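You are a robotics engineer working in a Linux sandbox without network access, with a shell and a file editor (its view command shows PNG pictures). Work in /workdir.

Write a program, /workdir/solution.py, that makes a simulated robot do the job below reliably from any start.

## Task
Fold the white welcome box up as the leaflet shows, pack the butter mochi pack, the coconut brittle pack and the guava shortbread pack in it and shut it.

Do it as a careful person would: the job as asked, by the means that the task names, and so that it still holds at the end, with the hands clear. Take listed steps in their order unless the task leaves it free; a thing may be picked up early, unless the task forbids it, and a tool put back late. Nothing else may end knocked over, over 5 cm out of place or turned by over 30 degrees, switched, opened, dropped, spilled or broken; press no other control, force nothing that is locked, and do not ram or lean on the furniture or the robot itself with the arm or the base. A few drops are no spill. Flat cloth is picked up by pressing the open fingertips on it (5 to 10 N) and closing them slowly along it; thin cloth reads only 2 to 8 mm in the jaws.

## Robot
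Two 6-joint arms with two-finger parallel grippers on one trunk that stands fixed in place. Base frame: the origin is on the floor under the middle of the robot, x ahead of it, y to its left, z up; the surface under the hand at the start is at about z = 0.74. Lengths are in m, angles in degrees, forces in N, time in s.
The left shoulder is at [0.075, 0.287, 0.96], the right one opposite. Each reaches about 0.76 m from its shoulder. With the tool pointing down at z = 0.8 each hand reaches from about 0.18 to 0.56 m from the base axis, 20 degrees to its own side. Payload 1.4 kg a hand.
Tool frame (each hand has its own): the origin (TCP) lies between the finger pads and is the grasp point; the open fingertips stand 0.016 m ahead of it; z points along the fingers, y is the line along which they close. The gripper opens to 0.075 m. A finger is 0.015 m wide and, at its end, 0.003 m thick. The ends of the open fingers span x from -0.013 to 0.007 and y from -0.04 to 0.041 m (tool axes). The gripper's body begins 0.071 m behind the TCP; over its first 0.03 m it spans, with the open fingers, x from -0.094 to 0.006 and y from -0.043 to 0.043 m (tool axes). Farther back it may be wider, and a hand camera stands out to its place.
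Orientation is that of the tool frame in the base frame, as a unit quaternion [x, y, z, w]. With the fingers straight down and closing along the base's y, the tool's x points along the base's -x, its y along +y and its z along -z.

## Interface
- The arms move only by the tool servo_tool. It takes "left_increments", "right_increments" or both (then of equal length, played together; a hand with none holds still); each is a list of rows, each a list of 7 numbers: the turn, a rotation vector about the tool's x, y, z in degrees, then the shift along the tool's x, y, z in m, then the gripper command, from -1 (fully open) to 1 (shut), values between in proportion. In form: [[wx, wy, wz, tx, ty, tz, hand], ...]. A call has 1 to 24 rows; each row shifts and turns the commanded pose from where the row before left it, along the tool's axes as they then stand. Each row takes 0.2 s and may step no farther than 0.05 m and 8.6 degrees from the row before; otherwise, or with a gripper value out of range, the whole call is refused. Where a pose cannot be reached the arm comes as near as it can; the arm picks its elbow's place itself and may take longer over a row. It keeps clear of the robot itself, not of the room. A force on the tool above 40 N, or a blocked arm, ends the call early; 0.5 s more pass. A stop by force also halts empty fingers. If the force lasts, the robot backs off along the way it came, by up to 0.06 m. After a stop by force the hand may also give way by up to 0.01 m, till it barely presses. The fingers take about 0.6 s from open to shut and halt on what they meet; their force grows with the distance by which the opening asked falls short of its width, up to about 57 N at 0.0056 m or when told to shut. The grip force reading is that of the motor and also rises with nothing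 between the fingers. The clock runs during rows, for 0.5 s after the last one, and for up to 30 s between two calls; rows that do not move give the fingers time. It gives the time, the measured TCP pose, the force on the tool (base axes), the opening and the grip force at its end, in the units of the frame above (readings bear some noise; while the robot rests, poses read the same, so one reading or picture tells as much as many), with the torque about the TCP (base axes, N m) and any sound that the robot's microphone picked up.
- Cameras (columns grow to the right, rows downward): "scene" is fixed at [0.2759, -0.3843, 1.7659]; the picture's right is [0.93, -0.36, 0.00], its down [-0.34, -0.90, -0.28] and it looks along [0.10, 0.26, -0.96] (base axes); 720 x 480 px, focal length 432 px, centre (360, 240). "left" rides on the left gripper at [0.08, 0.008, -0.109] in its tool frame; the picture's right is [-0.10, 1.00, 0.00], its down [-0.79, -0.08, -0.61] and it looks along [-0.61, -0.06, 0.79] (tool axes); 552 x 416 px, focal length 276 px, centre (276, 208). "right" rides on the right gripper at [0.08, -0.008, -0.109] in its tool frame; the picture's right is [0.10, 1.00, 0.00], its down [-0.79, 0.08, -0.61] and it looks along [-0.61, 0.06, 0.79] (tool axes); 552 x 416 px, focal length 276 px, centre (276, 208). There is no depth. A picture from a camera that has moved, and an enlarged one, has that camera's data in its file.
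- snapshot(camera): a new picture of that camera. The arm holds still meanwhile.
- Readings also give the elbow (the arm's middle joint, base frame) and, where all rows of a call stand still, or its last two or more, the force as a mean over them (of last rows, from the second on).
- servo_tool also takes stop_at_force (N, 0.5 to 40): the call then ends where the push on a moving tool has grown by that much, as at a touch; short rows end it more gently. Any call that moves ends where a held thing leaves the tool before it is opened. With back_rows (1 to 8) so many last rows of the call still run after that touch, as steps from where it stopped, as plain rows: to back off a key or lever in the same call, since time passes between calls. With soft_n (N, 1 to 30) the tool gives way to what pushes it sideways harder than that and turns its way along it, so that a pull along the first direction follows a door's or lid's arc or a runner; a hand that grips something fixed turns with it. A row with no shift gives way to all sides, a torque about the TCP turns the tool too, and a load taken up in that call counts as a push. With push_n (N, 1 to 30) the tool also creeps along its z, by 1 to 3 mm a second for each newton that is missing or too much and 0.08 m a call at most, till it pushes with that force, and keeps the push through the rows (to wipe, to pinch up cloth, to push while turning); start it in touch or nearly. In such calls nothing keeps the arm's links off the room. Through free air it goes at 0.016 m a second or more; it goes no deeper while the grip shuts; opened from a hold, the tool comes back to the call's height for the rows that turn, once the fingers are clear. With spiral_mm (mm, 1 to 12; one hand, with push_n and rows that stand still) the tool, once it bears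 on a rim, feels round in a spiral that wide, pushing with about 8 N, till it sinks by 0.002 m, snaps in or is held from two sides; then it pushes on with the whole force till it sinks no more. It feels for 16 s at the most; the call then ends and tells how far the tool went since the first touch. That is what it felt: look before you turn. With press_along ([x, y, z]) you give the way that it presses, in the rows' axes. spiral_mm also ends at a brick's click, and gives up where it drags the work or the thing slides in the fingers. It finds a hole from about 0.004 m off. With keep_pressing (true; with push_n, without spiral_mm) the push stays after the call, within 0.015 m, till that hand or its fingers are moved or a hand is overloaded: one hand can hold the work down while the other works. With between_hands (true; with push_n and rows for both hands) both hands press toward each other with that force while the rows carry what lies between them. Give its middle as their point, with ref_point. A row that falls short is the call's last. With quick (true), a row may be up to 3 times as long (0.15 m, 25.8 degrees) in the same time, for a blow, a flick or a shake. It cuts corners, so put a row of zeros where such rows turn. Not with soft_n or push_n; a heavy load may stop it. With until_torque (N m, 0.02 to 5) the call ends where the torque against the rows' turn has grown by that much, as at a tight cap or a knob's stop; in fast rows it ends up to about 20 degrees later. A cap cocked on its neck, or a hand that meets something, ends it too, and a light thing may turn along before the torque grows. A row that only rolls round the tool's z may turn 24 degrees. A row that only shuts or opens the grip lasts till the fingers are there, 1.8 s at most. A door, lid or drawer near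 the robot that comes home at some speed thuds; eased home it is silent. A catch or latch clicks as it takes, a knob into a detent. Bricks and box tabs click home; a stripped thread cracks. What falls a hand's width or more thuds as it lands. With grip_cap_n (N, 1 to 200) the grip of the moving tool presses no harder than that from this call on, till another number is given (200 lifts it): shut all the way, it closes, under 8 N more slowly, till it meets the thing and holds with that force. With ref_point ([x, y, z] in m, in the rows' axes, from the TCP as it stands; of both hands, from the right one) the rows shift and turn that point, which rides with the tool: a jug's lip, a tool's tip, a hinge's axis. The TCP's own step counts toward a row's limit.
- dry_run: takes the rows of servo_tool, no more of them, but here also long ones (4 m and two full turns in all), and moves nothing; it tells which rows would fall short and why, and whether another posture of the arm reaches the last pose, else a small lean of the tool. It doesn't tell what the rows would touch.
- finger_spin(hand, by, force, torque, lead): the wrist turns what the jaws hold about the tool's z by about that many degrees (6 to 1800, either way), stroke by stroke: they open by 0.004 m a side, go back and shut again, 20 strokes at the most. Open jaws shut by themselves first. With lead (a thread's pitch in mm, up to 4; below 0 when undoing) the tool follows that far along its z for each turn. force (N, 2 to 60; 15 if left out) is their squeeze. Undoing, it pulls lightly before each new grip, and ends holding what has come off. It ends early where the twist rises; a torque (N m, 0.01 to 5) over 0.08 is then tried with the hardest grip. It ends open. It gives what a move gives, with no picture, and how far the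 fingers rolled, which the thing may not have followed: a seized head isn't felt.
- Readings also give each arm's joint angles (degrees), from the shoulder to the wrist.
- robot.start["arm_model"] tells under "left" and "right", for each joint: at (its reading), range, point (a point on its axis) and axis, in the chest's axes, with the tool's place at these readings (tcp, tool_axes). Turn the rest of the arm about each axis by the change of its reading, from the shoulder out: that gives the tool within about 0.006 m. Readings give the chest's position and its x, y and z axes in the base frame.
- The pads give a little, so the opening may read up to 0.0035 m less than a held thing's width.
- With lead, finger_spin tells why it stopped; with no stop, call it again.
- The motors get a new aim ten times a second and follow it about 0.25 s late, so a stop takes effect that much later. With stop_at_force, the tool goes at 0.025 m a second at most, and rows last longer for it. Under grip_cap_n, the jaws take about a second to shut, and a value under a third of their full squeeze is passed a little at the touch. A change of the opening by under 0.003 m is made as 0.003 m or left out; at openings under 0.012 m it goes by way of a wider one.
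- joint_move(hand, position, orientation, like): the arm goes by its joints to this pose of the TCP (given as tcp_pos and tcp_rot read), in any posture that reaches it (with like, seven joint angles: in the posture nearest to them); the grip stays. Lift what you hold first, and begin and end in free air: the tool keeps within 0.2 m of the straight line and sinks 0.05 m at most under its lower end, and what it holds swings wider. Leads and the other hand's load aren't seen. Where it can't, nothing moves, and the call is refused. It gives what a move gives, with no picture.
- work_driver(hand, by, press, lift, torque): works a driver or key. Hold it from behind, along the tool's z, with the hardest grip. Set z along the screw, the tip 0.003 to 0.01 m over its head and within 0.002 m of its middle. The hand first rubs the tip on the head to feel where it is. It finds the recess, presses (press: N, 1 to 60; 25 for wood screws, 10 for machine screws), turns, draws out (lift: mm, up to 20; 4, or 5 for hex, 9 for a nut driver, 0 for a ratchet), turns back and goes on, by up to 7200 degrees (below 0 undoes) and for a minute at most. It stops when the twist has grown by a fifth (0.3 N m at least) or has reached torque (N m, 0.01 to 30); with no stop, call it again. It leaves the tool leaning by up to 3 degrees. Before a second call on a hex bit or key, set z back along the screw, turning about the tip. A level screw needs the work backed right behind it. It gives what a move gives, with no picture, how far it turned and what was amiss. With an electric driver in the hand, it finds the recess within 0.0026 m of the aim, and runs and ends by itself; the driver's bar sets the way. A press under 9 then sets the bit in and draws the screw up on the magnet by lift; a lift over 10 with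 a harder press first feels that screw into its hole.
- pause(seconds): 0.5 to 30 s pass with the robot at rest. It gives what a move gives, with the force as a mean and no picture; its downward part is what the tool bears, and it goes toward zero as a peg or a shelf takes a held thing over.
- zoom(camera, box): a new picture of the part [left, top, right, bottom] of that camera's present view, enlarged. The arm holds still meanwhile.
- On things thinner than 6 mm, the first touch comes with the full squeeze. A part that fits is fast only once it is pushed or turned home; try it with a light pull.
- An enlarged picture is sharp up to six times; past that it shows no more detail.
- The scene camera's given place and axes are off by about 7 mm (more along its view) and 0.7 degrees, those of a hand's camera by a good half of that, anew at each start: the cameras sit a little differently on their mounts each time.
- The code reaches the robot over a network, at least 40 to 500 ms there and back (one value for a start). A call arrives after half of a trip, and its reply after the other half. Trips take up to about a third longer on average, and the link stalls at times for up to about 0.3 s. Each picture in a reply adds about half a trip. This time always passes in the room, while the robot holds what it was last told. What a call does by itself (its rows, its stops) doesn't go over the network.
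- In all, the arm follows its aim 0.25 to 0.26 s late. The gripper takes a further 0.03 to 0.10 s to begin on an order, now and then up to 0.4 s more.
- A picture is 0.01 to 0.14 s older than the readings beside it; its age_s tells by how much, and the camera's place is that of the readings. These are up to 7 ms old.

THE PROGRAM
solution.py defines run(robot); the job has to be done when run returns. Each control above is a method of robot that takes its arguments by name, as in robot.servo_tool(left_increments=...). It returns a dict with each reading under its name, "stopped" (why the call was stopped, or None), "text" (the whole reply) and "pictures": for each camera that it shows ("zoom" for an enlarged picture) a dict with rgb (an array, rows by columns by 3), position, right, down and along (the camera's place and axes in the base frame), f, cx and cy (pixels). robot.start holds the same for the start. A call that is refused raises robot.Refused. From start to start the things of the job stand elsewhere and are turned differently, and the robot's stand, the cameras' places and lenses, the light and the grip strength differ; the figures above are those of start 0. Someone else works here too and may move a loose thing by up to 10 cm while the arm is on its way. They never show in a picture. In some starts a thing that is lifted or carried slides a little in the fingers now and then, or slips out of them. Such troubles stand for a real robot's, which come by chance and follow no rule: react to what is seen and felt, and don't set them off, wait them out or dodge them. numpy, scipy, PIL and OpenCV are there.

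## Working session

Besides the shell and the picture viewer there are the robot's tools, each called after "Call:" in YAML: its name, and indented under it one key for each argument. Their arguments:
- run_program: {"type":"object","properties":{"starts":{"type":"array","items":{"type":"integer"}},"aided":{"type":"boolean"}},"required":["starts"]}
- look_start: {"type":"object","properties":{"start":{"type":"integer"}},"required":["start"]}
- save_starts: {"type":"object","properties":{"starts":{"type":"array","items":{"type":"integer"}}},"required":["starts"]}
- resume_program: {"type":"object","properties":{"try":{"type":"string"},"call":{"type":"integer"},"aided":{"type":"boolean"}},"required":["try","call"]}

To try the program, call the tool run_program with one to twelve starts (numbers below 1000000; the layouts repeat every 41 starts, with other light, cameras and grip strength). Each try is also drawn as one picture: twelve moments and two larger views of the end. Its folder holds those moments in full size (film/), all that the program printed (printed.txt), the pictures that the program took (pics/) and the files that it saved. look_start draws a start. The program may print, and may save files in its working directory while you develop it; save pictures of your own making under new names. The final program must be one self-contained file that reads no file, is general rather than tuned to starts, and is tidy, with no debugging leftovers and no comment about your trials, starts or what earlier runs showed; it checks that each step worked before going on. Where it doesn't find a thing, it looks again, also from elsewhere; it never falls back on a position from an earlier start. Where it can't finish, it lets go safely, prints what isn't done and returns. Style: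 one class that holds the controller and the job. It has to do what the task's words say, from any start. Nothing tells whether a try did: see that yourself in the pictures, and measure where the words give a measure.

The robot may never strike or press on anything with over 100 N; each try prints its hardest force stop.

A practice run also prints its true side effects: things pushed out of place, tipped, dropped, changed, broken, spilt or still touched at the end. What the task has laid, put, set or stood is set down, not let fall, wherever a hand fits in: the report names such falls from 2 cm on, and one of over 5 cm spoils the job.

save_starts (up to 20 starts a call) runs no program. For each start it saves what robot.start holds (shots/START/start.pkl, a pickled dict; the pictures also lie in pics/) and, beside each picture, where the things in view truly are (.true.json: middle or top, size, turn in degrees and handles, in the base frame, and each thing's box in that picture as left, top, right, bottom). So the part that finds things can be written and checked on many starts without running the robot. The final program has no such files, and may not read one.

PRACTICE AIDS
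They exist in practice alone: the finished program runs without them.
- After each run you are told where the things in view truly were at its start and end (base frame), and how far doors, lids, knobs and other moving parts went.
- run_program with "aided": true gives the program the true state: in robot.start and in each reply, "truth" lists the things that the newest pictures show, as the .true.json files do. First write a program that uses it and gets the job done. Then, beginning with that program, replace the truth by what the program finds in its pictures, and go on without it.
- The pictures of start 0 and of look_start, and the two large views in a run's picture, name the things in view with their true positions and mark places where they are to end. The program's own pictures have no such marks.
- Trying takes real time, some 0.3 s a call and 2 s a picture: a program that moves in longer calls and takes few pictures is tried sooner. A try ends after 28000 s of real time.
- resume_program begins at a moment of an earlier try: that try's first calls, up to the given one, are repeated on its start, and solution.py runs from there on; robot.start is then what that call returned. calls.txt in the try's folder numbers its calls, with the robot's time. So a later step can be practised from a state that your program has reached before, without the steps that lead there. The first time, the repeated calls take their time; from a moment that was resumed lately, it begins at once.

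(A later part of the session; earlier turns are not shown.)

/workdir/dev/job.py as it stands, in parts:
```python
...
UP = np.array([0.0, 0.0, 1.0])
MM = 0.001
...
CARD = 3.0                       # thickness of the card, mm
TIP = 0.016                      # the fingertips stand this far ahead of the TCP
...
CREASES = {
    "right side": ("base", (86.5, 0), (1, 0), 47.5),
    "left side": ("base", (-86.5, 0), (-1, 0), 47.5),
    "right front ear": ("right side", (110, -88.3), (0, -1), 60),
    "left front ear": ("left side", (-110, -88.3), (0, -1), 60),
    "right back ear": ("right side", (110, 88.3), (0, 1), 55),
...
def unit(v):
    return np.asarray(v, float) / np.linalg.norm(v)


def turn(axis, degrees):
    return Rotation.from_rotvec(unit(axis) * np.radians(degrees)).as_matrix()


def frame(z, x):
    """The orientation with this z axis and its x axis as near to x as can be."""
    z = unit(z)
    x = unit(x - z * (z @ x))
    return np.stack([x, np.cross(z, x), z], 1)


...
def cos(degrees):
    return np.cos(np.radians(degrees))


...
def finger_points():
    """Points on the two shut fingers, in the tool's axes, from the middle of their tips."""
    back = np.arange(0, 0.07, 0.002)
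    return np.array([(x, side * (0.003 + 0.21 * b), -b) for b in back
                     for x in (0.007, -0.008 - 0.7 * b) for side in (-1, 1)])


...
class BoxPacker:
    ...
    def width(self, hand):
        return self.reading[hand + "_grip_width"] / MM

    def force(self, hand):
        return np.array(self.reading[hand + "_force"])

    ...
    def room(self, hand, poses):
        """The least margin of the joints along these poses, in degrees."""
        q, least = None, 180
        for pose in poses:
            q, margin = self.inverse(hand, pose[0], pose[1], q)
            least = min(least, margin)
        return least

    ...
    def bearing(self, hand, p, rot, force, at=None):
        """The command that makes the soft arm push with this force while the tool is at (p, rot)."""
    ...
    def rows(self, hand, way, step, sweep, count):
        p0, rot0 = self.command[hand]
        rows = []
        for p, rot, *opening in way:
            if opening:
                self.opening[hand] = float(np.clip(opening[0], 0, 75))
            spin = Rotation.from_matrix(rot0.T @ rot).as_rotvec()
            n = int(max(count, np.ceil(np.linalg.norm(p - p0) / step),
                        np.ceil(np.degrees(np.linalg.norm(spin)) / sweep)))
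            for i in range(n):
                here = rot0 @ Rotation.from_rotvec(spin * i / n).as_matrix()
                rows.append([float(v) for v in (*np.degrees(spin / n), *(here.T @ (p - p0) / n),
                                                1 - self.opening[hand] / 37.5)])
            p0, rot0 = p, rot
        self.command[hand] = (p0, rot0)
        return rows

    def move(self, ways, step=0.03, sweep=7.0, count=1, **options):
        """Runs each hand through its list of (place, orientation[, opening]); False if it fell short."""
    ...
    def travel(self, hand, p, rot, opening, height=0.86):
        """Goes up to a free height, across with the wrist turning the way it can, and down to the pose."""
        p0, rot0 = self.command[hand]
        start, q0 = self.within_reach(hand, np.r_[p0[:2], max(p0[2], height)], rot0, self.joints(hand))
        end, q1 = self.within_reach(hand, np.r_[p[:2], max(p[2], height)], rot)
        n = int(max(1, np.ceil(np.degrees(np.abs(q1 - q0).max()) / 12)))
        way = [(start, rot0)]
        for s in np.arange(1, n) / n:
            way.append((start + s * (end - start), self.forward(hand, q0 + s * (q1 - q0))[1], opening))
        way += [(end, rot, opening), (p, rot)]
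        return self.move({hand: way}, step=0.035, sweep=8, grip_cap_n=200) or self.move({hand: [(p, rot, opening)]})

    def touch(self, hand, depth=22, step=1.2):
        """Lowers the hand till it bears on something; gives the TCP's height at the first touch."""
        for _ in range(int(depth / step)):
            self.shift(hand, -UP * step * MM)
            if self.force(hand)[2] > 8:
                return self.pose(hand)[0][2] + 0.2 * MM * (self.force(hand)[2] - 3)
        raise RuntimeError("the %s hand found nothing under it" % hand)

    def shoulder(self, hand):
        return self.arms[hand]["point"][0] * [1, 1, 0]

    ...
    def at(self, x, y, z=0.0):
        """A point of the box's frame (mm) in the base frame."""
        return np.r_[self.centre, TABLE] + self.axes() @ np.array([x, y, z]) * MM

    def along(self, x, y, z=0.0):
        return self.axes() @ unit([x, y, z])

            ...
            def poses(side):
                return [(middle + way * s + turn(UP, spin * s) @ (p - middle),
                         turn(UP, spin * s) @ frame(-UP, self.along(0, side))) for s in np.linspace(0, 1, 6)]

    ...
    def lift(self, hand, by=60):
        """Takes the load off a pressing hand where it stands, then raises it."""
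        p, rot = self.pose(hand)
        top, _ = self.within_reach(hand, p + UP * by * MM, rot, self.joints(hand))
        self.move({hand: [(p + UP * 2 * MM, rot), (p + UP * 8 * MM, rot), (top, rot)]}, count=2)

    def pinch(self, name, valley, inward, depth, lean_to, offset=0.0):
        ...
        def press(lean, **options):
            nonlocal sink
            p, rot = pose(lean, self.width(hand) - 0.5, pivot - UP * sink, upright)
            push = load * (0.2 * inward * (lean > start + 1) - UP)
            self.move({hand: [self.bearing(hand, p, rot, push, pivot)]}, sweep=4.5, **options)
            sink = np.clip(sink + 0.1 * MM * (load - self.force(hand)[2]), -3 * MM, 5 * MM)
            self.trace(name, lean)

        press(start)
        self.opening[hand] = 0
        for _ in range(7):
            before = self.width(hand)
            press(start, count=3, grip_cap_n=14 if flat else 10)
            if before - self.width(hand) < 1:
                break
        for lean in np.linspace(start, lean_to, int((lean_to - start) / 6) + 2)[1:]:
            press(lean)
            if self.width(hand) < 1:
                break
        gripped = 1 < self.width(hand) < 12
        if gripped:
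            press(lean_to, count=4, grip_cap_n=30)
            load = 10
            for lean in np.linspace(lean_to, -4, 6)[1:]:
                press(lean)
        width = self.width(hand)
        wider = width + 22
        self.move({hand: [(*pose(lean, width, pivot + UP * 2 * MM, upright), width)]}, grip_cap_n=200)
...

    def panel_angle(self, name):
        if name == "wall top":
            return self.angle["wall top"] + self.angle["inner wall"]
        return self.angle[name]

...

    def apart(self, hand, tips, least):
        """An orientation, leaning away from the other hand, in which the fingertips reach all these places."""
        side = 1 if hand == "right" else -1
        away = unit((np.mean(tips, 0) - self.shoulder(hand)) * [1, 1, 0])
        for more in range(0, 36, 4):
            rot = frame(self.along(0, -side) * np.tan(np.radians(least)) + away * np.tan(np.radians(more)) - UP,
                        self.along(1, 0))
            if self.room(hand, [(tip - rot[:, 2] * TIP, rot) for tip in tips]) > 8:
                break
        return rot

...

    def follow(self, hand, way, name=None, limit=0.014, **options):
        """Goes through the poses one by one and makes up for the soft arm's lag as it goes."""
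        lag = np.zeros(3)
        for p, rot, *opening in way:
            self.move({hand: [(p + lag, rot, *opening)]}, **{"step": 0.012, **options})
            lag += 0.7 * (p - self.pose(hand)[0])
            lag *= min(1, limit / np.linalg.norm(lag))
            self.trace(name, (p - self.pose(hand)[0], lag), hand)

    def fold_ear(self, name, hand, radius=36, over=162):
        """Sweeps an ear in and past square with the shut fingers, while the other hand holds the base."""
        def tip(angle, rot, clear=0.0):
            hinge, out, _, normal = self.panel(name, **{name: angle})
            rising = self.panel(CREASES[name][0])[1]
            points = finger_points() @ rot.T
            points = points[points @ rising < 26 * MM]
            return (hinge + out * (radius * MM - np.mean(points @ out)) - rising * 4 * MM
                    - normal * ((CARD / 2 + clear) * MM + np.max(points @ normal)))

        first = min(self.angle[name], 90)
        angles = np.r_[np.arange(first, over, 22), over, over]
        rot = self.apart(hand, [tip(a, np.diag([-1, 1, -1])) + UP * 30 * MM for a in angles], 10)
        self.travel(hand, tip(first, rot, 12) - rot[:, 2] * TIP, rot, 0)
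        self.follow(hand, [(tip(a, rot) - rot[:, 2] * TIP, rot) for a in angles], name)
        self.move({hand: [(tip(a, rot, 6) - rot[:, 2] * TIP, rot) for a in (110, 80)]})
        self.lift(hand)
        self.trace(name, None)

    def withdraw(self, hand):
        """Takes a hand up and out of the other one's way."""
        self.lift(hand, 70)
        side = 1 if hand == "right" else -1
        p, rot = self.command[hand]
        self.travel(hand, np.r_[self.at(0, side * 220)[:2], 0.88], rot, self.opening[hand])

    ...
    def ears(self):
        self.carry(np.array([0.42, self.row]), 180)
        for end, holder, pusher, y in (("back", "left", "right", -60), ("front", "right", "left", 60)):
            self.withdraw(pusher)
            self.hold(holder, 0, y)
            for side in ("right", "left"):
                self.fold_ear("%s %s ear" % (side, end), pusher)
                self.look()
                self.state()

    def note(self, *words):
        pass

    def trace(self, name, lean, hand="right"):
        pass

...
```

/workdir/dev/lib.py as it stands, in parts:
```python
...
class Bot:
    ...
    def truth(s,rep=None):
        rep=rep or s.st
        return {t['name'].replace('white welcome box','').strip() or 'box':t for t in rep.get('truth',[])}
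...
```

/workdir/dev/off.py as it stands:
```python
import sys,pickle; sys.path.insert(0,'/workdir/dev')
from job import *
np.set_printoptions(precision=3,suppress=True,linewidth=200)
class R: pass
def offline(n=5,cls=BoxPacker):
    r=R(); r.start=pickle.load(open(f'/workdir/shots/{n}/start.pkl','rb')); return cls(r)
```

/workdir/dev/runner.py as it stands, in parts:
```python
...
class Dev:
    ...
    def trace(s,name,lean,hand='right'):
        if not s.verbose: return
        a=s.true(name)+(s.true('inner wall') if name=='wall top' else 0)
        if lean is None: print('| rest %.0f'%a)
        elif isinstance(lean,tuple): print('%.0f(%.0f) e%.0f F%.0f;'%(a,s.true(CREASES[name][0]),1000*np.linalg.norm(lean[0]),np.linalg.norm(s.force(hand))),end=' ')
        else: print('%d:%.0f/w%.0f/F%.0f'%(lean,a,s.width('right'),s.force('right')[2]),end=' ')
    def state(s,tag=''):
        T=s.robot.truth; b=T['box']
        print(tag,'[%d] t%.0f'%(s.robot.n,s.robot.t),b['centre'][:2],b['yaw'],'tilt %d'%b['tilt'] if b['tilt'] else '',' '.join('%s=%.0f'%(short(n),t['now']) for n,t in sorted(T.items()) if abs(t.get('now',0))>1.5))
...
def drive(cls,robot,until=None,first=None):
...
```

```bash
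cd /workdir; cat > /tmp/t.py <<'E'
import sys; sys.path.insert(0,'/workdir/dev')
from off import *
j=offline(5); j.centre=np.array([0.423,-0.177]); j.yaw=183; j.angle['right side']=62; j.angle['left side']=70
j.travel=lambda hand,p,rot,o: print('  travel',hand,p,rot[:,2],'margin',j.room(hand,[(p,rot)]))
j.follow=lambda hand,way,name: print('  ',[ (w[0]*1000).round().tolist() for w in way])
j.move=lambda *a,**k:0; j.lift=lambda *a:0
j.fold_ear('right front ear','left'); j.fold_ear('left front ear','left');j.fold_ear('right back ear','right'); j.fold_ear('left back ear','right')
E
python3 /tmp/t.py
```

```text
  travel left [ 0.249 -0.064  0.736] [ 0.009 -0.173 -0.985] margin 59.442012313401435
   [[259.0, -63.0, 742.0], [278.0, -50.0, 752.0], [299.0, -47.0, 763.0], [319.0, -58.0, 774.0], [332.0, -82.0, 780.0], [337.0, -89.0, 782.0], [341.0, -98.0, 784.0], [342.0, -113.0, 784.0], [340.0, -119.0, 783.0], [340.0, -119.0, 783.0]]
  travel left [ 0.542 -0.047  0.762] [ 0.207 -0.335 -0.919] margin -4.480744525513803
   [[531.0, -48.0, 766.0], [516.0, -44.0, 771.0], [501.0, -48.0, 777.0], [487.0, -60.0, 782.0], [481.0, -74.0, 784.0], [479.0, -85.0, 785.0], [480.0, -98.0, 785.0], [487.0, -111.0, 783.0], [491.0, -115.0, 782.0], [491.0, -115.0, 782.0]]
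  travel right [ 0.262 -0.308  0.736] [-0.009  0.173 -0.985] margin 34.68927315837758
   [[272.0, -307.0, 742.0], [292.0, -319.0, 752.0], [313.0, -320.0, 763.0], [332.0, -306.0, 774.0], [343.0, -281.0, 780.0], [346.0, -273.0, 782.0], [350.0, -264.0, 784.0], [349.0, -249.0, 784.0], [346.0, -243.0, 783.0], [346.0, -243.0, 783.0]]
  travel right [ 0.551 -0.295  0.765] [-0.009  0.173 -0.985] margin -2.3519627478772707
   [[540.0, -295.0, 769.0], [527.0, -300.0, 774.0], [513.0, -298.0, 779.0], [499.0, -288.0, 784.0], [490.0, -272.0, 787.0], [487.0, -262.0, 788.0], [487.0, -250.0, 788.0], [492.0, -238.0, 786.0], [495.0, -233.0, 784.0], [495.0, -233.0, 784.0]]
```

```bash
cd /workdir; python3 - <<'E'
s=open('dev/job.py').read()
a=s.index('    def fold_ear('); b=s.index('    def withdraw(')
s=s[:a]+'''    def fold_ear(self, name, hand, radius=36, over=160):
        """Sweeps an ear in and far past square with the shut fingers, while the other hand holds the base."""
        wall, (side, end), _, _ = CREASES[name]
        sign, outward = np.sign(side), self.along(0, end)
        slant = 45 * cos(self.angle[wall])

        def pose(angle, rot, clear=0.0):
            hinge = self.at(sign * (88 + slant * (1 if clear else 0.5)), end, 24)
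            fold = turn(UP, sign * np.sign(end) * angle)
            out, normal = fold @ outward, fold @ self.along(-sign, 0)
            points = finger_points() @ rot.T
            points = points[points[:, 2] < (26 if clear else 20) * MM]
            tip = (hinge + out * (radius * MM - np.mean(points @ out))
                   - normal * ((CARD / 2 + clear) * MM + np.max(points @ normal)))
            return tip - rot[:, 2] * TIP, rot

        first = min(self.angle[name], 90)
        angles = np.r_[np.arange(first + 15, over, 24), over, over]
        rot = self.apart(hand, lambda rot: [pose(first, rot, 12)] + [pose(a, rot) for a in angles[::2]], 10)
        self.travel(hand, *pose(first, rot, 12), 0)
        self.follow(hand, [pose(a, rot) for a in angles], name)
        self.move({hand: [pose(a, rot, 4) for a in (120, 85)]})
        self.lift(hand)
        self.trace(name, None)

'''+s[b:]
a=s.index('    def apart('); b=s.index('    def follow(')
s=s[:a]+'''    def apart(self, hand, poses, least):
        """An orientation, leaning away from the other hand, with which all of poses(orientation) are in reach."""
        side = 1 if hand == "right" else -1
        away = unit((poses(np.eye(3))[0][0] - self.shoulder(hand)) * [1, 1, 0])
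        for more in range(0, 44, 4):
            rot = frame(self.along(0, side) * -np.tan(np.radians(least)) + away * np.tan(np.radians(more)) - UP,
                        self.along(1, 0))
            way = poses(rot)
            if self.room(hand, [(way[0][0] + UP * 45 * MM, rot)] + way) > 8:
                break
        return rot

    def hold(self, hand, x, y, load=20):
        """Pins the base to the table with the shut fingers."""
        tip = self.at(x, y, CARD)
        rot = self.apart(hand, lambda rot: [(tip + UP * 15 * MM - rot[:, 2] * TIP, rot)], 18)
        self.travel(hand, tip - rot[:, 2] * TIP + UP * 10 * MM, rot, 0)
        self.touch(hand)
        self.move({hand: [self.bearing(hand, self.pose(hand)[0], rot, -load * UP)]}, count=2)

'''+s[b:]
s=s.replace('("back", "left", "right", -60), ("front", "right", "left", 60)','("back", "left", "right", -40), ("front", "right", "left", 40)')
s=s.replace('''        p0, rot0 = self.command[hand]
        start, q0''','''        p0, rot0 = self.in_step(hand)
        start, q0''')
s=s.replace('''        way += [(end, rot, opening), (p, rot)]
        return self.move({hand: way}, step=0.035, sweep=8, grip_cap_n=200) or self.move({hand: [(p, rot, opening)]})
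''','''        way += [(end, rot, opening)] + [(p + unit(end - p + UP * MM) * left * MM, rot) for left in (40, 26, 14, 6, 0)
                                        if left * MM <= np.linalg.norm(end - p)]
        return self.move({hand: way}, step=0.035, sweep=8, grip_cap_n=200)

    def in_step(self, hand):
        """The pose commanded last, or the measured one where a free hand is clearly not there."""
        (p, rot), (now, now_rot) = self.command[hand], self.pose(hand)
        if np.linalg.norm(p - now) > 12 * MM or Rotation.from_matrix(rot.T @ now_rot).magnitude() > 0.06:
            self.note("resync", hand, (p - now) / MM)
            self.command[hand] = now, now_rot
        return self.command[hand]
''')
open('dev/job.py','w').write(s)
E
cat > solution.py <<'E'
import sys; sys.path.insert(0,'/workdir/dev')
from job import *; from runner import *
class J(Aided,BoxPacker): pass
def run(robot): drive(J,robot)
E
python3 /tmp/t.py
```

```text
  travel left [ 0.268 -0.06   0.78 ] [ 0.009 -0.173 -0.985] margin 54.21617516755391
   [[305.0, -54.0, 780.0], [323.0, -54.0, 780.0], [340.0, -63.0, 780.0], [351.0, -82.0, 780.0], [354.0, -94.0, 780.0], [352.0, -108.0, 780.0], [343.0, -121.0, 780.0], [343.0, -121.0, 780.0], [343.0, -121.0, 780.0]]
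  travel left [ 0.545 -0.046  0.778] [ 0.282 -0.336 -0.898] margin 31.101107220666634
   [[512.0, -45.0, 778.0], [496.0, -47.0, 778.0], [482.0, -58.0, 778.0], [475.0, -73.0, 778.0], [473.0, -88.0, 778.0], [476.0, -100.0, 778.0], [484.0, -112.0, 778.0], [485.0, -113.0, 778.0], [485.0, -113.0, 778.0]]
  travel right [ 0.281 -0.309  0.78 ] [-0.009  0.173 -0.985] margin 41.0704995178398
   [[318.0, -311.0, 780.0], [336.0, -310.0, 780.0], [353.0, -299.0, 780.0], [361.0, -279.0, 780.0], [363.0, -266.0, 780.0], [359.0, -253.0, 780.0], [349.0, -241.0, 780.0], [349.0, -241.0, 780.0], [349.0, -241.0, 780.0]]
  travel right [ 0.555 -0.295  0.78 ] [ 0.128  0.174 -0.976] margin 29.57368306449543
   [[526.0, -299.0, 780.0], [510.0, -298.0, 780.0], [495.0, -289.0, 780.0], [485.0, -273.0, 780.0], [482.0, -261.0, 780.0], [482.0, -249.0, 780.0], [489.0, -235.0, 780.0], [489.0, -235.0, 780.0], [489.0, -235.0, 780.0]]
```

Call:
resume_program:
  try: "runs/029_start5"
  call: 260
  aided: true

```text
start 5: the program ran to its end; ended at 560 s after 165 calls; force stops 0; side effects: none; picture: runs/034_start5/film.png
truly, at the start (base frame, m): white welcome box middle [0.519, -0.19, 0.741], turned 170.0 degrees; butter mochi pack middle [0.431, 0.134, 0.751], turned 91.0 degrees; white welcome box inside top [0.519, -0.191, 0.743], turned 170.0 degrees; coconut brittle pack middle [0.577, 0.183, 0.749], turned -99.0 degrees; guava shortbread pack middle [0.583, 0.083, 0.75], turned -98.0 degrees; white welcome box right side middle [0.41, -0.171, 0.741], turned to 0.0 degrees (shut 90.0, open 0.0); white welcome box right front ear middle [0.43, -0.056, 0.741], turned to -0.0 degrees (shut 90.0, open 0.0); white welcome box inner wall middle [0.547, -0.022, 0.741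], turned to 0.0 degrees (shut 90.0, open 0.0); white welcome box right back ear middle [0.391, -0.285, 0.741], turned to 0.0 degrees (shut 90.0, open 0.0); white welcome box wall top middle [0.543, -0.049, 0.741], turned to -0.0 degrees (shut 90.0, open 0.0); white welcome box front wall middle [0.538, -0.076, 0.741], turned to -0.0 degrees (shut 90.0, open 0.0); white welcome box back wall middle [0.5, -0.304, 0.741], turned to -0.0 degrees (shut 90.0, open 0.0); white welcome box right lid wing middle [0.382, -0.399, 0.741], turned to 0.0 degrees (shut 90.0, open 0.0); white welcome box left front ear middle [0.648, -0.092, 0.741], turned to -0.0 degrees (shut 90.0, open 0.0)
truly, at the end (base frame, m): white welcome box middle [0.461, -0.213, 0.742], turned -171.0 degrees; butter mochi pack middle [0.431, 0.134, 0.751], turned 91.0 degrees; white welcome box inside top [0.462, -0.215, 0.743], turned -171.0 degrees; coconut brittle pack middle [0.577, 0.183, 0.749], turned -99.0 degrees; guava shortbread pack middle [0.583, 0.083, 0.75], turned -98.0 degrees; white welcome box inner wall middle [0.438, -0.063, 0.767], turned to 51.0 degrees (shut 90.0, open 0.0); white welcome box wall top middle [0.439, -0.072, 0.743], turned to 23.6 degrees (shut 90.0, open 0.0); white welcome box front wall middle [0.444, -0.099, 0.742], turned to 0.3 degrees (shut 90.0, open 0.0); white welcome box right front ear middle [0.349, -0.112, 0.764], turned to 3.4 degrees (shut 90.0, open 0.0); white welcome box left front ear middle [0.511, -0.113, 0.772], turned to 84.0 degrees (shut 90.0, open 0.0); white welcome box right side middle [0.365, -0.228, 0.763], turned to 63.5 degrees (shut 90.0, open 0.0); white welcome box left side middle [0.553, -0.199, 0.765], turned to 74.5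 degrees (shut 90.0, open 0.0); white welcome box left back ear middle [0.542, -0.292, 0.772], turned to 84.8 degrees (shut 90.0, open 0.0); white welcome box back wall middle [0.479, -0.327, 0.742], turned to -0.0 degrees (shut 90.0, open 0.0); white welcome box right back ear middle [0.385, -0.341, 0.764], turned to 5.0 degrees (shut 90.0, open 0.0); white welcome box lid middle [0.496, -0.437, 0.741], turned to 0.0 degrees (shut 90.0, open 0.0)
truly, parts that move: white welcome box right side turns from 90 (shut) to 0 (open) degrees: 0 at the start, 0 to 119.7 on the way, 63.5 at the end; white welcome box right front ear turns from 90 (shut) to 0 (open) degrees: -0 at the start, -1.7 to 15.3 on the way, 3.4 at the end; white welcome box inner wall turns from 90 (shut) to 0 (open) degrees: 0 at the start, 0 to 93.7 on the way, 51 at the end; white welcome box right back ear turns from 90 (shut) to 0 (open) degrees: 0 at the start, 0 to 19.1 on the way, 5 at the end; white welcome box wall top turns from 90 (shut) to 0 (open) degrees: -0 at the start, -0 to 50.1 on the way, 23.6 at the end; white welcome box front wall turns from 90 (shut) to 0 (open) degrees: -0 at the start, -4 to 2.3 on the way, 0.3 at the end; white welcome box back wall turns from 90 (shut) to 0 (open) degrees: -0 at the start, -9.1 to 0.5 on the way, -0 at the end; white welcome box right lid wing turns from 90 (shut) to 0 (open) degrees: 0 at the start, 0 to 0.1 on the way, 0.1 at the end
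6(76) e9 F8; 18(96) e3 F7; 18(105) e15 F12; 19(115) e25 F18; 19(117) e31 F19; 18(120) e34 F21; 18(116) e33 F24; 17(116) e32 F24; 17(116) e32 F23; | rest 7
 [292] t385 [0.423, -0.172] -177.0  ls=74 rbe=7 rs=70
10(82) e4 F10; 24(90) e3 F10; 49(92) e2 F8; 80(91) e2 F6; 98(91) e4 F8; 137(88) e4 F6; 156(74) e1 F8; 157(73) e1 F7; 157(73) e1 F6; | rest 85
 [304] t400 [0.423, -0.172] -177.0  lbe=85 ls=68 rbe=7 rs=70
7(85) e6 F7; 15(97) e7 F9; 15(103) e19 F17; 15(107) e35 F22; 15(108) e45 F23; 15(109) e54 F27; 15(104) e57 F27; 15(104) e56 F13; 15(104) e56 F15; | rest 3
 [330] t430 [0.425, -0.176] -177.0  lbe=85 ls=68 rbe=5 rfe=3 rs=70
10(77) e3 F9; 23(88) e1 F10; 46(88) e2 F10; 68(83) e3 F11; 93(80) e2 F9; 124(73) e3 F9; 156(69) e2 F11; 156(69) e1 F10; 156(69) e1 F7; | rest 84
 [342] t446 [0.425, -0.176] -177.0  lbe=85 lfe=84 ls=69 rbe=5 rfe=3 rs=70
== ears [343] t446 [0.425, -0.176] -177.0  lbe=85 lfe=84 ls=69 rbe=5 rfe=3 rs=70
   wall top level at -1.3, height 1.8
-1:2/w64/F22 -1:2/w57/F25 -1:2/w57/F24 4:9/w57/F24 10:16/w57/F26 16:23/w56/F26 22:30/w56/F27 28:35/w48/F23 34:40/w42/F27 | rest 12
0:12/w67/F17 0:13/w59/F18 0:13/w59/F20 5:21/w57/F20 11:28/w56/F20 16:34/w53/F21 22:40/w50/F19 27:45/w45/F17 33:50/w42/F21 38:56/w41/F18 44:62/w41/F17 50:68/w41/F17 | rest 33
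0:33/w59/F20 0:81/w20/F17 0:86/w19/F21 5:94/w18/F22 11:101/w17/F23 16:106/w16/F23 22:112/w16/F23 27:119/w4/F24 33:123/w3/F29 38:127/w3/F28 44:133/w3/F28 50:134/w3/F37 50:134/w3/F33 39:129/w2/F11 28:119/w2/F11 17:108/w2/F11 6:97/w2/F10 -4:86/w2/F9 | rest 75
== inner_wall [425] t560 [0.461, -0.213] -171.0  iw=51 lbe=85 lfe=84 ls=74 rbe=5 rfe=3 rs=64 wt=24
```

```bash
cd /workdir; python3 - <<'E'
s=open('dev/job.py').read()
s=s.replace('''            hinge = self.at(sign * (88 + slant * (1 if clear else 0.5)), end, 24)
''','''            height = np.interp(angle, (0, 70, 160), (10, 26, 18))
            hinge = self.at(sign * (88 + slant * (1 if clear else 0.4)), end, height)
            if sign > 0:
                rot = turn(self.along(0, 1), np.interp(angle, (40, 150), (22, 0))) @ rot
''')
s=s.replace("points[:, 2] < (26 if clear else 20) * MM]","points[:, 2] < (48 - height if clear else 42 - height) * MM]")
s=s.replace("[(way[0][0] + UP * 45 * MM, rot)] + way","[(way[0][0] + UP * 45 * MM, way[0][1])] + way")
open('dev/job.py','w').write(s)
E
python3 /tmp/t.py
```

```text
  travel left [ 0.272 -0.061  0.765] [ 0.377 -0.154 -0.913] margin 59.09472673449988
   [[309.0, -55.0, 768.0], [327.0, -55.0, 774.0], [344.0, -65.0, 779.0], [354.0, -82.0, 780.0], [356.0, -94.0, 778.0], [354.0, -108.0, 776.0], [345.0, -121.0, 774.0], [345.0, -121.0, 774.0], [345.0, -121.0, 774.0]]
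  travel left [ 0.551 -0.049  0.764] [ 0.333 -0.364 -0.87 ] margin 41.015531501163295
   [[514.0, -46.0, 767.0], [496.0, -48.0, 773.0], [481.0, -58.0, 778.0], [473.0, -73.0, 778.0], [472.0, -87.0, 776.0], [475.0, -101.0, 774.0], [482.0, -113.0, 772.0], [483.0, -114.0, 772.0], [483.0, -114.0, 772.0]]
  travel right [ 0.285 -0.308  0.765] [ 0.359  0.193 -0.913] margin 19.661937057101895
   [[322.0, -310.0, 768.0], [340.0, -309.0, 774.0], [356.0, -297.0, 779.0], [365.0, -279.0, 780.0], [365.0, -266.0, 778.0], [362.0, -253.0, 776.0], [352.0, -241.0, 774.0], [351.0, -241.0, 774.0], [351.0, -241.0, 774.0]]
  travel right [ 0.555 -0.293  0.766] [ 0.06   0.174 -0.983] margin 20.590455316435722
   [[525.0, -299.0, 769.0], [508.0, -298.0, 775.0], [493.0, -289.0, 780.0], [484.0, -273.0, 780.0], [480.0, -262.0, 778.0], [480.0, -250.0, 776.0], [485.0, -236.0, 774.0], [485.0, -235.0, 774.0], [485.0, -235.0, 774.0]]
```

```bash
cd /workdir; python3 - <<'E'
r=open('dev/runner.py').read()
r=r.replace("print('%d:%.0f/w%.0f/F%.0f'%(lean,a,s.width('right'),s.force('right')[2]),end=' ')","print('%d:%.0f/w%.0f/F%.0f%s'%(lean,a,s.width('right'),s.force('right')[2],s.drift()),end=' ')")
r=r.replace("print('| rest %.0f'%a)","print('| rest %.0f'%a,s.drift())")
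r=r.replace("    def state(","""    def drift(s):
        b=s.robot.truth['box']; now=np.r_[np.array(b['centre'][:2])*1000,b['yaw']%360]; d=now-getattr(s,'seen',now)
        if np.abs(d).max()<2 and hasattr(s,'seen'): return ''
        s.seen=now; return '<%d,%d,%d>'%tuple(d.round())
    def state(""")
open('dev/runner.py','w').write(r)
E
```

```text
(no output)
```

Call:
resume_program:
  try: "runs/029_start5"
  call: 260
  aided: true

```text
start 5: the program ran to its end; ended at 749 s after 301 calls; force stops 0; side effects: none; picture: runs/035_start5/film.png
truly, at the start (base frame, m): white welcome box middle [0.519, -0.19, 0.741], turned 170.0 degrees; butter mochi pack middle [0.431, 0.134, 0.751], turned 91.0 degrees; white welcome box inside top [0.519, -0.191, 0.743], turned 170.0 degrees; coconut brittle pack middle [0.577, 0.183, 0.749], turned -99.0 degrees; guava shortbread pack middle [0.583, 0.083, 0.75], turned -98.0 degrees; white welcome box right side middle [0.41, -0.171, 0.741], turned to 0.0 degrees (shut 90.0, open 0.0); white welcome box right front ear middle [0.43, -0.056, 0.741], turned to -0.0 degrees (shut 90.0, open 0.0); white welcome box inner wall middle [0.547, -0.022, 0.741], turned to 0.0 degrees (shut 90.0, open 0.0); white welcome box right back ear middle [0.391, -0.285, 0.741], turned to 0.0 degrees (shut 90.0, open 0.0); white welcome box wall top middle [0.543, -0.049, 0.741], turned to -0.0 degrees (shut 90.0, open 0.0); white welcome box front wall middle [0.538, -0.076, 0.741], turned to -0.0 degrees (shut 90.0, open 0.0); white welcome box back wall middle [0.5, -0.304, 0.741], turned to -0.0 degrees (shut 90.0, open 0.0); white welcome box right lid wing middle [0.382, -0.399, 0.741], turned to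 0.0 degrees (shut 90.0, open 0.0); white welcome box left front ear middle [0.648, -0.092, 0.741], turned to -0.0 degrees (shut 90.0, open 0.0)
truly, at the end (base frame, m): white welcome box middle [0.488, -0.263, 0.742], turned 177.0 degrees; butter mochi pack middle [0.431, 0.134, 0.751], turned 91.0 degrees; coconut brittle pack middle [0.577, 0.183, 0.749], turned -99.0 degrees; guava shortbread pack middle [0.583, 0.083, 0.75], turned -98.0 degrees; white welcome box inner wall middle [0.498, -0.102, 0.761], turned to 45.6 degrees (shut 90.0, open 0.0); white welcome box wall top middle [0.497, -0.12, 0.742], turned to 5.4 degrees (shut 90.0, open 0.0); white welcome box right front ear middle [0.399, -0.141, 0.764], turned to 10.3 degrees (shut 90.0, open 0.0); white welcome box front wall middle [0.495, -0.147, 0.742], turned to -0.0 degrees (shut 90.0, open 0.0); white welcome box right side middle [0.387, -0.257, 0.761], turned to 53.0 degrees (shut 90.0, open 0.0); white welcome box left side middle [0.584, -0.269, 0.764], turned to 68.3 degrees (shut 90.0, open 0.0); white welcome box left back ear middle [0.553, -0.358, 0.774], turned to 84.0 degrees (shut 90.0, open 0.0); white welcome box right back ear middle [0.383, -0.372, 0.763], turned to 7.5 degrees (shut 90.0, open 0.0); white welcome box back wall middle [0.481, -0.379, 0.742], turned to 0.0 degrees (shut 90.0, open 0.0); white welcome box leaflet middle [0.804, 0.026, 0.873], turned -90.0 degrees; white welcome box lid middle [0.475, -0.489, 0.742], turned to 0.0 degrees (shut 90.0, open 0.0); white welcome box right lid wing middle [0.374, -0.486, 0.742], turned to 0.2 degrees (shut 90.0, open 0.0)
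truly, parts that move: white welcome box right side turns from 90 (shut) to 0 (open) degrees: 0 at the start, 0 to 118.2 on the way, 53 at the end; white welcome box right front ear turns from 90 (shut) to 0 (open) degrees: -0 at the start, -2 to 23.5 on the way, 10.3 at the end; white welcome box inner wall turns from 90 (shut) to 0 (open) degrees: 0 at the start, 0 to 83.2 on the way, 45.6 at the end; white welcome box right back ear turns from 90 (shut) to 0 (open) degrees: 0 at the start, 0 to 21.2 on the way, 7.5 at the end; white welcome box wall top turns from 90 (shut) to 0 (open) degrees: -0 at the start, -0 to 16.4 on the way, 5.4 at the end; white welcome box front wall turns from 90 (shut) to 0 (open) degrees: -0 at the start, -3.7 to 3.3 on the way, -0 at the end; white welcome box back wall turns from 90 (shut) to 0 (open) degrees: -0 at the start, -9.8 to 0.6 on the way, 0 at the end; white welcome box right lid wing turns from 90 (shut) to 0 (open) degrees: 0 at the start, 0 to 0.2 on the way, 0.2 at the end
<0,0,0>
 [293] t385 [0.426, -0.169] -176.0  ls=74 rbe=8 rs=70
11(84) e4 F11; 28(91) e3 F11; 54(89) e1 F8; 82(88) e2 F9; 98(89) e3 F8; 138(88) e4 F6; 158(78) e2 F8; 160(77) e2 F8; 154(70) e2 F4; | rest 85 
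 [305] t400 [0.426, -0.169] -176.0  lbe=85 ls=67 rbe=8 rs=70
-1(70) e45 F3; -1(70) e57 F2; 23(102) e14 F32; 23(102) e32 F33; 23(100) e43 F30; 23(100) e52 F27; 23(95) e61 F33; 23(95) e61 F32; 23(95) e61 F30; | rest 9 
 [332] t431 [0.426, -0.169] -176.0  lbe=85 ls=67 rbe=8 rfe=9 rs=70
11(81) e2 F11; 26(85) e3 F11; 48(85) e3 F8; 74(80) e3 F10; 98(79) e1 F8; 127(74) e2 F11; 154(70) e2 F10; 157(70) e2 F11; 156(70) e1 F2; | rest 84 
 [344] t447 [0.426, -0.169] -176.0  lbe=85 lfe=84 ls=69 rbe=8 rfe=9 rs=70
== ears [345] t448 [0.426, -0.169] -176.0  lbe=85 lfe=84 ls=69 rbe=8 rfe=9 rs=70
   wall top level at -1.6, height 1.8
-1:0/w64/F20 -1:1/w57/F21<0,2,0> -1:1/w57/F23 4:7/w57/F25 10:14/w57/F25 16:22/w56/F26 22:29/w56/F27 28:34/w48/F22 34:40/w47/F24 | rest 12 <1,-7,0>
0:12/w69/F16 0:12/w61/F17 0:12/w61/F18 5:20/w58/F20 11:27/w58/F20 16:34/w55/F19 22:39/w50/F19<0,-2,0> 27:44/w46/F20 33:49/w41/F22<4,-3,2> 38:55/w40/F19 44:61/w40/F20 50:66/w40/F18 | rest 28 <8,-13,-3>
0:28/w63/F16 0:29/w55/F16 0:31/w55/F18 5:65/w35/F19 11:72/w34/F22<-1,-3,0> 16:77/w35/F22 22:80/w36/F23 27:81/w29/F20<7,-6,3> 33:83/w31/F22 38:85/w33/F24 44:87/w35/F25 50:88/w35/F20 | rest 46 <7,-8,-3>
0:46/w53/F17 0:74/w22/F16 0:77/w21/F18 0:78/w20/F18 5:80/w22/F21<1,-6,1> 11:83/w24/F20 16:85/w26/F23 22:86/w29/F23 27:88/w28/F23 33:88/w28/F23 38:90/w30/F23 44:91/w33/F23 50:91/w33/F19 | rest 48 <7,-9,-2>
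0:48/w52/F16 0:74/w22/F17 0:78/w20/F17 0:79/w20/F18 5:81/w19/F18<0,-3,0> 11:83/w21/F21 16:85/w24/F21 22:87/w26/F22 27:88/w25/F20 33:88/w26/F25 38:90/w30/F22 44:90/w31/F21 50:91/w33/F20 | rest 48 <8,-12,-2>
0:48/w51/F17 0:74/w22/F18 0:76/w22/F18 5:78/w23/F19<0,-4,1> 11:80/w26/F21 16:82/w28/F22 22:84/w30/F24 27:86/w25/F19<0,-2,0> 33:87/w27/F25 38:88/w29/F22 44:89/w32/F21 50:90/w34/F21 | rest 48 <6,-10,-2>
0:48/w51/F18 0:74/w23/F18 0:77/w22/F21 5:79/w23/F20<0,-6,0> 11:82/w26/F22 16:84/w28/F23 22:86/w30/F23 27:87/w30/F23 33:88/w29/F22 38:89/w32/F23 44:90/w34/F23 50:91/w36/F23 | rest 49 <7,-1,-1>
0:49/w51/F17 0:75/w23/F18 0:77/w22/F20 0:79/w21/F20 5:80/w23/F22 11:82/w25/F23 16:84/w28/F24 22:85/w30/F24 27:87/w29/F21 33:88/w29/F20 38:89/w32/F20 44:90/w34/F21 50:91/w36/F21 | rest 51 <7,-1,-1>
FAIL the wall top would not fold up
 [561] t749 [0.488, -0.263] 177.0  iw=46 lbe=84 lfe=84 ls=68 rbe=8 rfe=10 rs=53 wt=5
```

```bash
cd /workdir; head -c 1200 runs/035_start5/printed.txt; ls runs/035_start5/film; grep -n "^3[12]" runs/035_start5/calls.txt | head -20
```

```text
 >>282 right : row 20 (row 20: the arm would meet the robot's body; short by 0.005 m and 0.0 degrees)
1(70) e43 F2; 20(107) e11 F14; 20(106) e15 F10; 21(113) e23 F15; 21(115) e25 F19; 21(118) e34 F25; 21(118) e45 F35; 21(118) e44 F35; 21(118) e44 F35; | rest 8 <0,0,0>
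 [293] t385 [0.426, -0.169] -176.0  ls=74 rbe=8 rs=70
11(84) e4 F11; 28(91) e3 F11; 54(89) e1 F8; 82(88) e2 F9; 98(89) e3 F8; 138(88) e4 F6; 158(78) e2 F8; 160(77) e2 F8; 154(70) e2 F4; | rest 85 
 [305] t400 [0.426, -0.169] -176.0  lbe=85 ls=67 rbe=8 rs=70
-1(70) e45 F3; -1(70) e57 F2; 23(102) e14 F32; 23(102) e32 F33; 23(100) e43 F30; 23(100) e52 F27; 23(95) e61 F33; 23(95) e61 F32; 23(95) e61 F30; | rest 9 
 [332] t431 [0.426, -0.169] -176.0  lbe=85 ls=67 rbe=8 rfe=9 rs=70
11(81) e2 F11; 26(85) e3 F11; 48(85) e3 F8; 74(80) e3 F10; 98(79) e1 F8; 127(74) e2 F11; 154(70) e2 F10; 157(70) e2 F11; 156(70) e1 F2; | rest 84 
 [344] t447 [0.426, -0.169] -176.0  lbe=85 lfe=84 ls=69 rbe=8 rfe=9 rs=70
== ears [345] t448 [0.426, -0.169] -176.0  lbe=85 lfe=84 ls=69 rbe=8 rfe=9 rs=70
   wall top level at -1.6, height 1.8
-1:0/w64/F20 -1:1/w57/F21<0,2,0> -1:1/w57/F23 4:7/w57/F25 10:14/w57/F25 16:22/w56/F26 22:29/w56/F27 28:34/w48/00_334s.png
01_352s.png
02_393s.png
03_414s.png
04_461s.png
05_486s.png
06_538s.png
07_569s.png
08_633s.png
09_666s.png
10_739s.png
11_749s.png
31:31 36.5 s servo_tool
32:32 37.2 s servo_tool
310:310 408.9 s servo_tool
311:311 409.7 s servo_tool
312:312 410.4 s servo_tool
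313:313 411.2 s servo_tool
314:314 412.0 s servo_tool
315:315 412.8 s servo_tool
316:316 413.6 s servo_tool
317:317 414.3 s servo_tool
318:318 415.1 s servo_tool
319:319 415.8 s servo_tool
320:320 416.8 s servo_tool
321:321 419.4 s servo_tool
322:322 420.1 s servo_tool
323:323 420.9 s servo_tool
324:324 422.9 s servo_tool
325:325 423.8 s servo_tool
326:326 424.8 s servo_tool
327:327 425.8 s servo_tool
```

```bash
cd /workdir; python3 - <<'E'
s=open('dev/job.py').read()
s=s.replace("def fold_ear(self, name, hand, radius=36, over=160):","def fold_ear(self, name, hand, over=160):")
s=s.replace("wall, (side, end), _, _ = CREASES[name]","wall, (side, end), _, length = CREASES[name]")
s=s.replace('''            height = np.interp(angle, (0, 70, 160), (10, 26, 18))
''','''            height = np.interp(angle, (0, 60, 160), (8, 30, 16))
            radius = np.interp(angle, (30, 90), (length - 10, 36))
''')
s=s.replace("rot = turn(self.along(0, 1), np.interp(angle, (40, 150), (22, 0))) @ rot","rot = rot @ turn(UP, -np.sign(end) * np.interp(angle, (30, 150), (-45, 0)))")
s=s.replace("points[:, 2] < (48 - height if clear else 42 - height) * MM]","points[:, 2] < (48 - height if clear else 42 - height) * MM]")
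s=s.replace('''grip_cap_n=14 if flat else 10)''','''grip_cap_n=14 if flat else 24)''')
a=s.index('        gripped = 1 < self.width(hand) < 12'); b=s.index('    def panel_angle(')
s=s[:a]+'''        gripped = 1 < self.width(hand) < 14
        if gripped:
            press(lean, count=3, grip_cap_n=35)
        for wider in (15, 35, 55) if gripped else (self.width(hand) + 8, self.width(hand) + 18):
            p, rot = pose(lean, min(wider, 75), pivot - UP * sink, upright)
            self.move({hand: [(*self.bearing(hand, p, rot, -load * UP, pivot), wider)]}, count=2, grip_cap_n=200)
            self.trace(name, lean)
        self.lift(hand)
        self.trace(name, None)
        return gripped

'''+s[b:]
open('dev/job.py','w').write(s)
E
sed -i 's/p,rot\[:,2\],/p,rot[:,2],rot[:,0],/' /tmp/t.py; python3 /tmp/t.py
```

```text
  travel left [ 0.259 -0.055  0.764] [ 0.009 -0.173 -0.985] [-0.67  -0.732  0.123] margin 17.315079407062807
   [[308.0, -46.0, 769.0], [338.0, -51.0, 778.0], [352.0, -67.0, 785.0], [354.0, -81.0, 782.0], [356.0, -94.0, 779.0], [354.0, -108.0, 775.0], [345.0, -121.0, 772.0], [345.0, -121.0, 772.0], [345.0, -121.0, 772.0]]
  travel left [ 0.549 -0.035  0.762] [ 0.286 -0.332 -0.899] [-0.957 -0.147 -0.25 ] margin 34.864411924192325
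   [[509.0, -33.0, 768.0], [487.0, -39.0, 777.0], [475.0, -56.0, 784.0], [473.0, -73.0, 781.0], [472.0, -88.0, 777.0], [474.0, -100.0, 774.0], [481.0, -113.0, 771.0], [482.0, -114.0, 770.0], [482.0, -114.0, 770.0]]
  travel right [ 0.272 -0.311  0.764] [-0.009  0.173 -0.985] [-0.743  0.658  0.123] margin 37.28001378266738
   [[321.0, -314.0, 769.0], [349.0, -308.0, 778.0], [362.0, -293.0, 785.0], [364.0, -280.0, 782.0], [365.0, -267.0, 779.0], [362.0, -253.0, 775.0], [352.0, -241.0, 772.0], [351.0, -241.0, 772.0], [351.0, -241.0, 772.0]]
  travel right [ 0.555 -0.302  0.764] [ 0.06   0.173 -0.983] [-0.997 -0.041 -0.068] margin 20.028918862009053
   [[522.0, -307.0, 769.0], [503.0, -304.0, 778.0], [490.0, -290.0, 785.0], [483.0, -272.0, 782.0], [480.0, -262.0, 779.0], [479.0, -250.0, 775.0], [483.0, -236.0, 772.0], [484.0, -235.0, 772.0], [484.0, -235.0, 772.0]]
```

```bash
cd /workdir; sed -i 's/(0, 60, 160), (8, 30, 16)/(0, 60, 160), (12, 32, 16)/; s/pose(first, rot, 12)/pose(first, rot, 9)/g; s/self.carry(np.array(\[0.42, self.row\]), 180)/self.carry(np.array([0.43, self.row]), 180)/' dev/job.py
```

```text
(no output)
```

Call:
resume_program:
  try: "runs/029_start5"
  call: 260
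  aided: true

```text
start 5: the program ran to its end; ended at 582 s after 177 calls; force stops 2, the hardest at 46 N; side effects: none; picture: runs/036_start5/film.png
truly, at the start (base frame, m): white welcome box middle [0.519, -0.19, 0.741], turned 170.0 degrees; butter mochi pack middle [0.431, 0.134, 0.751], turned 91.0 degrees; white welcome box inside top [0.519, -0.191, 0.743], turned 170.0 degrees; coconut brittle pack middle [0.577, 0.183, 0.749], turned -99.0 degrees; guava shortbread pack middle [0.583, 0.083, 0.75], turned -98.0 degrees; white welcome box right side middle [0.41, -0.171, 0.741], turned to 0.0 degrees (shut 90.0, open 0.0); white welcome box right front ear middle [0.43, -0.056, 0.741], turned to -0.0 degrees (shut 90.0, open 0.0); white welcome box inner wall middle [0.547, -0.022, 0.741], turned to 0.0 degrees (shut 90.0, open 0.0); white welcome box right back ear middle [0.391, -0.285, 0.741], turned to 0.0 degrees (shut 90.0, open 0.0); white welcome box wall top middle [0.543, -0.049, 0.741], turned to -0.0 degrees (shut 90.0, open 0.0); white welcome box front wall middle [0.538, -0.076, 0.741], turned to -0.0 degrees (shut 90.0, open 0.0); white welcome box back wall middle [0.5, -0.304, 0.741], turned to -0.0 degrees (shut 90.0, open 0.0); white welcome box right lid wing middle [0.382, -0.399, 0.741], turned to 0.0 degrees (shut 90.0, open 0.0); white welcome box left front ear middle [0.648, -0.092, 0.741], turned to -0.0 degrees (shut 90.0, open 0.0)
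truly, at the end (base frame, m): white welcome box middle [0.489, -0.213, 0.742], turned -162.0 degrees; butter mochi pack middle [0.431, 0.134, 0.751], turned 91.0 degrees; coconut brittle pack middle [0.577, 0.183, 0.749], turned -99.0 degrees; guava shortbread pack middle [0.583, 0.083, 0.75], turned -98.0 degrees; white welcome box inner wall middle [0.445, -0.076, 0.771], turned to 37.1 degrees (shut 90.0, open 0.0); white welcome box wall top middle [0.446, -0.078, 0.744], turned to 52.1 degrees (shut 90.0, open 0.0); white welcome box right front ear middle [0.394, -0.146, 0.775], turned to 80.5 degrees (shut 90.0, open 0.0); white welcome box front wall middle [0.454, -0.103, 0.742], turned to -0.0 degrees (shut 90.0, open 0.0); white welcome box right side middle [0.397, -0.243, 0.763], turned to 65.4 degrees (shut 90.0, open 0.0); white welcome box left side middle [0.579, -0.184, 0.764], turned to 69.3 degrees (shut 90.0, open 0.0); white welcome box right back ear middle [0.448, -0.321, 0.774], turned to 86.8 degrees (shut 90.0, open 0.0); white welcome box left back ear middle [0.583, -0.279, 0.773], turned to 83.1 degrees (shut 90.0, open 0.0); white welcome box back wall middle [0.524, -0.323, 0.741], turned to 0.0 degrees (shut 90.0, open 0.0); white welcome box lid middle [0.558, -0.429, 0.741], turned to 0.0 degrees (shut 90.0, open 0.0); white welcome box leaflet middle [0.804, 0.026, 0.873], turned -90.0 degrees; white welcome box right lid wing middle [0.463, -0.462, 0.742], turned to 0.0 degrees (shut 90.0, open 0.0)
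truly, parts that move: white welcome box right side turns from 90 (shut) to 0 (open) degrees: 0 at the start, 0 to 89.7 on the way, 65.4 at the end; white welcome box right front ear turns from 90 (shut) to 0 (open) degrees: -0 at the start, -0 to 153.8 on the way, 80.5 at the end; white welcome box inner wall turns from 90 (shut) to 0 (open) degrees: 0 at the start, -0.7 to 69.4 on the way, 37.1 at the end; white welcome box right back ear turns from 90 (shut) to 0 (open) degrees: 0 at the start, 0 to 161.4 on the way, 86.8 at the end; white welcome box wall top turns from 90 (shut) to 0 (open) degrees: -0 at the start, -0 to 96.9 on the way, 52.1 at the end; white welcome box front wall turns from 90 (shut) to 0 (open) degrees: -0 at the start, -0.8 to 0.2 on the way, -0 at the end; white welcome box back wall turns from 90 (shut) to 0 (open) degrees: -0 at the start, -0.4 to 0.2 on the way, 0 at the end; white welcome box right lid wing turns from 90 (shut) to 0 (open) degrees: 0 at the start, 0 to 0 on the way, 0 at the end
11(70) e4 F3; 38(72) e2 F2; 64(73) e1 F5; 84(75) e4 F6; 104(72) e2 F3; 133(69) e1 F3; 161(66) e3 F3; 160(66) e1 F5; 161(66) e1 F4; | rest 88 <0,0,0>
 [293] t387 [0.431, -0.18] -178.0  ls=74 rbe=88 rs=66
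14(80) e4 F10; 34(80) e3 F9; 61(79) e2 F8; 83(80) e3 F3; 104(80) e2 F5; 136(80) e3 F4; 156(73) e1 F6; 154(69) e1 F3; 153(68) e1 F6; | rest 84 
 [305] t402 [0.431, -0.18] -178.0  lbe=84 ls=66 rbe=88 rs=66
9(67) e3 F5; 35(76) e1 F7; 58(75) e2 F7; 81(74) e2 F10; 98(73) e1 F10; 118(72) e1 F11; 151(69) e1 F6; 151(69) e1 F3; 154(68) e2 F7; | rest 82 
 [332] t433 [0.431, -0.18] -178.0  lbe=84 ls=66 rbe=88 rfe=82 rs=64
11(74) e3 F9; 31(78) e2 F9; 52(77) e3 F3; 74(76) e3 F9; 97(76) e1 F10; 129(73) e3 F11; 161(71) e2 F9; 161(71) e2 F10; 162(71) e1 F10; | rest 87 
 [344] t448 [0.431, -0.18] -178.0  lbe=84 lfe=87 ls=71 rbe=88 rfe=82 rs=64
== ears [345] t449 [0.431, -0.18] -178.0  lbe=84 lfe=87 ls=71 rbe=88 rfe=82 rs=64
   wall top level at -1.4, height 1.3
-1:0/w64/F22 -1:0/w60/F24 -1:0/w60/F25 4:7/w60/F25 10:14/w59/F25 16:22/w59/F26 22:29/w58/F28  >>372 stopped in row 2 (right hand): the held thing left the tool
28:0/w18/F3<3,0,2>  >>373 stopped in row 2 (right hand): the force on the tool passed its limit at 40 N 
34:0/w0/F7<3,0,0>  >>374 stopped in row 2 (right hand): the force on the tool passed its limit at 46 N 
34:0/w5/F6<4,0,0> 34:0/w16/F30 | rest 0 <-1,-4,0>
   wall top level at 0.1, height 0.4
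0:0/w64/F28 0:0/w62/F30 0:0/w62/F30 5:6/w61/F27 11:14/w61/F30 17:21/w60/F29 22:28/w60/F30 28:30/w48/F27<6,-2,2> 34:35/w41/F30<7,-4,3> 34:6/w47/F31<5,-2,0> 34:6/w57/F29 | rest 7 
0:7/w68/F26 0:10/w44/F24<1,-2,0> 0:12/w44/F24 5:18/w43/F23 11:23/w43/F22 16:29/w43/F22 22:34/w42/F20 27:40/w42/F19 33:47/w39/F22<3,-2,1> 38:54/w36/F22<3,-1,1> 44:59/w35/F22 50:70/w27/F26 50:63/w37/F19<0,-4,0> 50:33/w44/F15 | rest 33 <3,-5,0>
0:33/w60/F27 0:85/w18/F24<-1,4,0> 0:89/w17/F23 5:96/w13/F22 11:103/w6/F23 16:111/w5/F19 22:117/w5/F19 27:124/w5/F19 33:128/w5/F22<2,-2,0> 38:131/w4/F28<7,-4,3> 44:135/w4/F29<6,-2,2> 50:138/w4/F31<5,-1,2> 50:138/w4/F31 50:129/w14/F22 50:104/w34/F21 50:89/w54/F21 | rest 89 <2,-2,0>
== inner_wall [437] t582 [0.489, -0.213] -162.0  iw=37 lbe=83 lfe=87 ls=69 rbe=87 rfe=80 rs=65 wt=52
```

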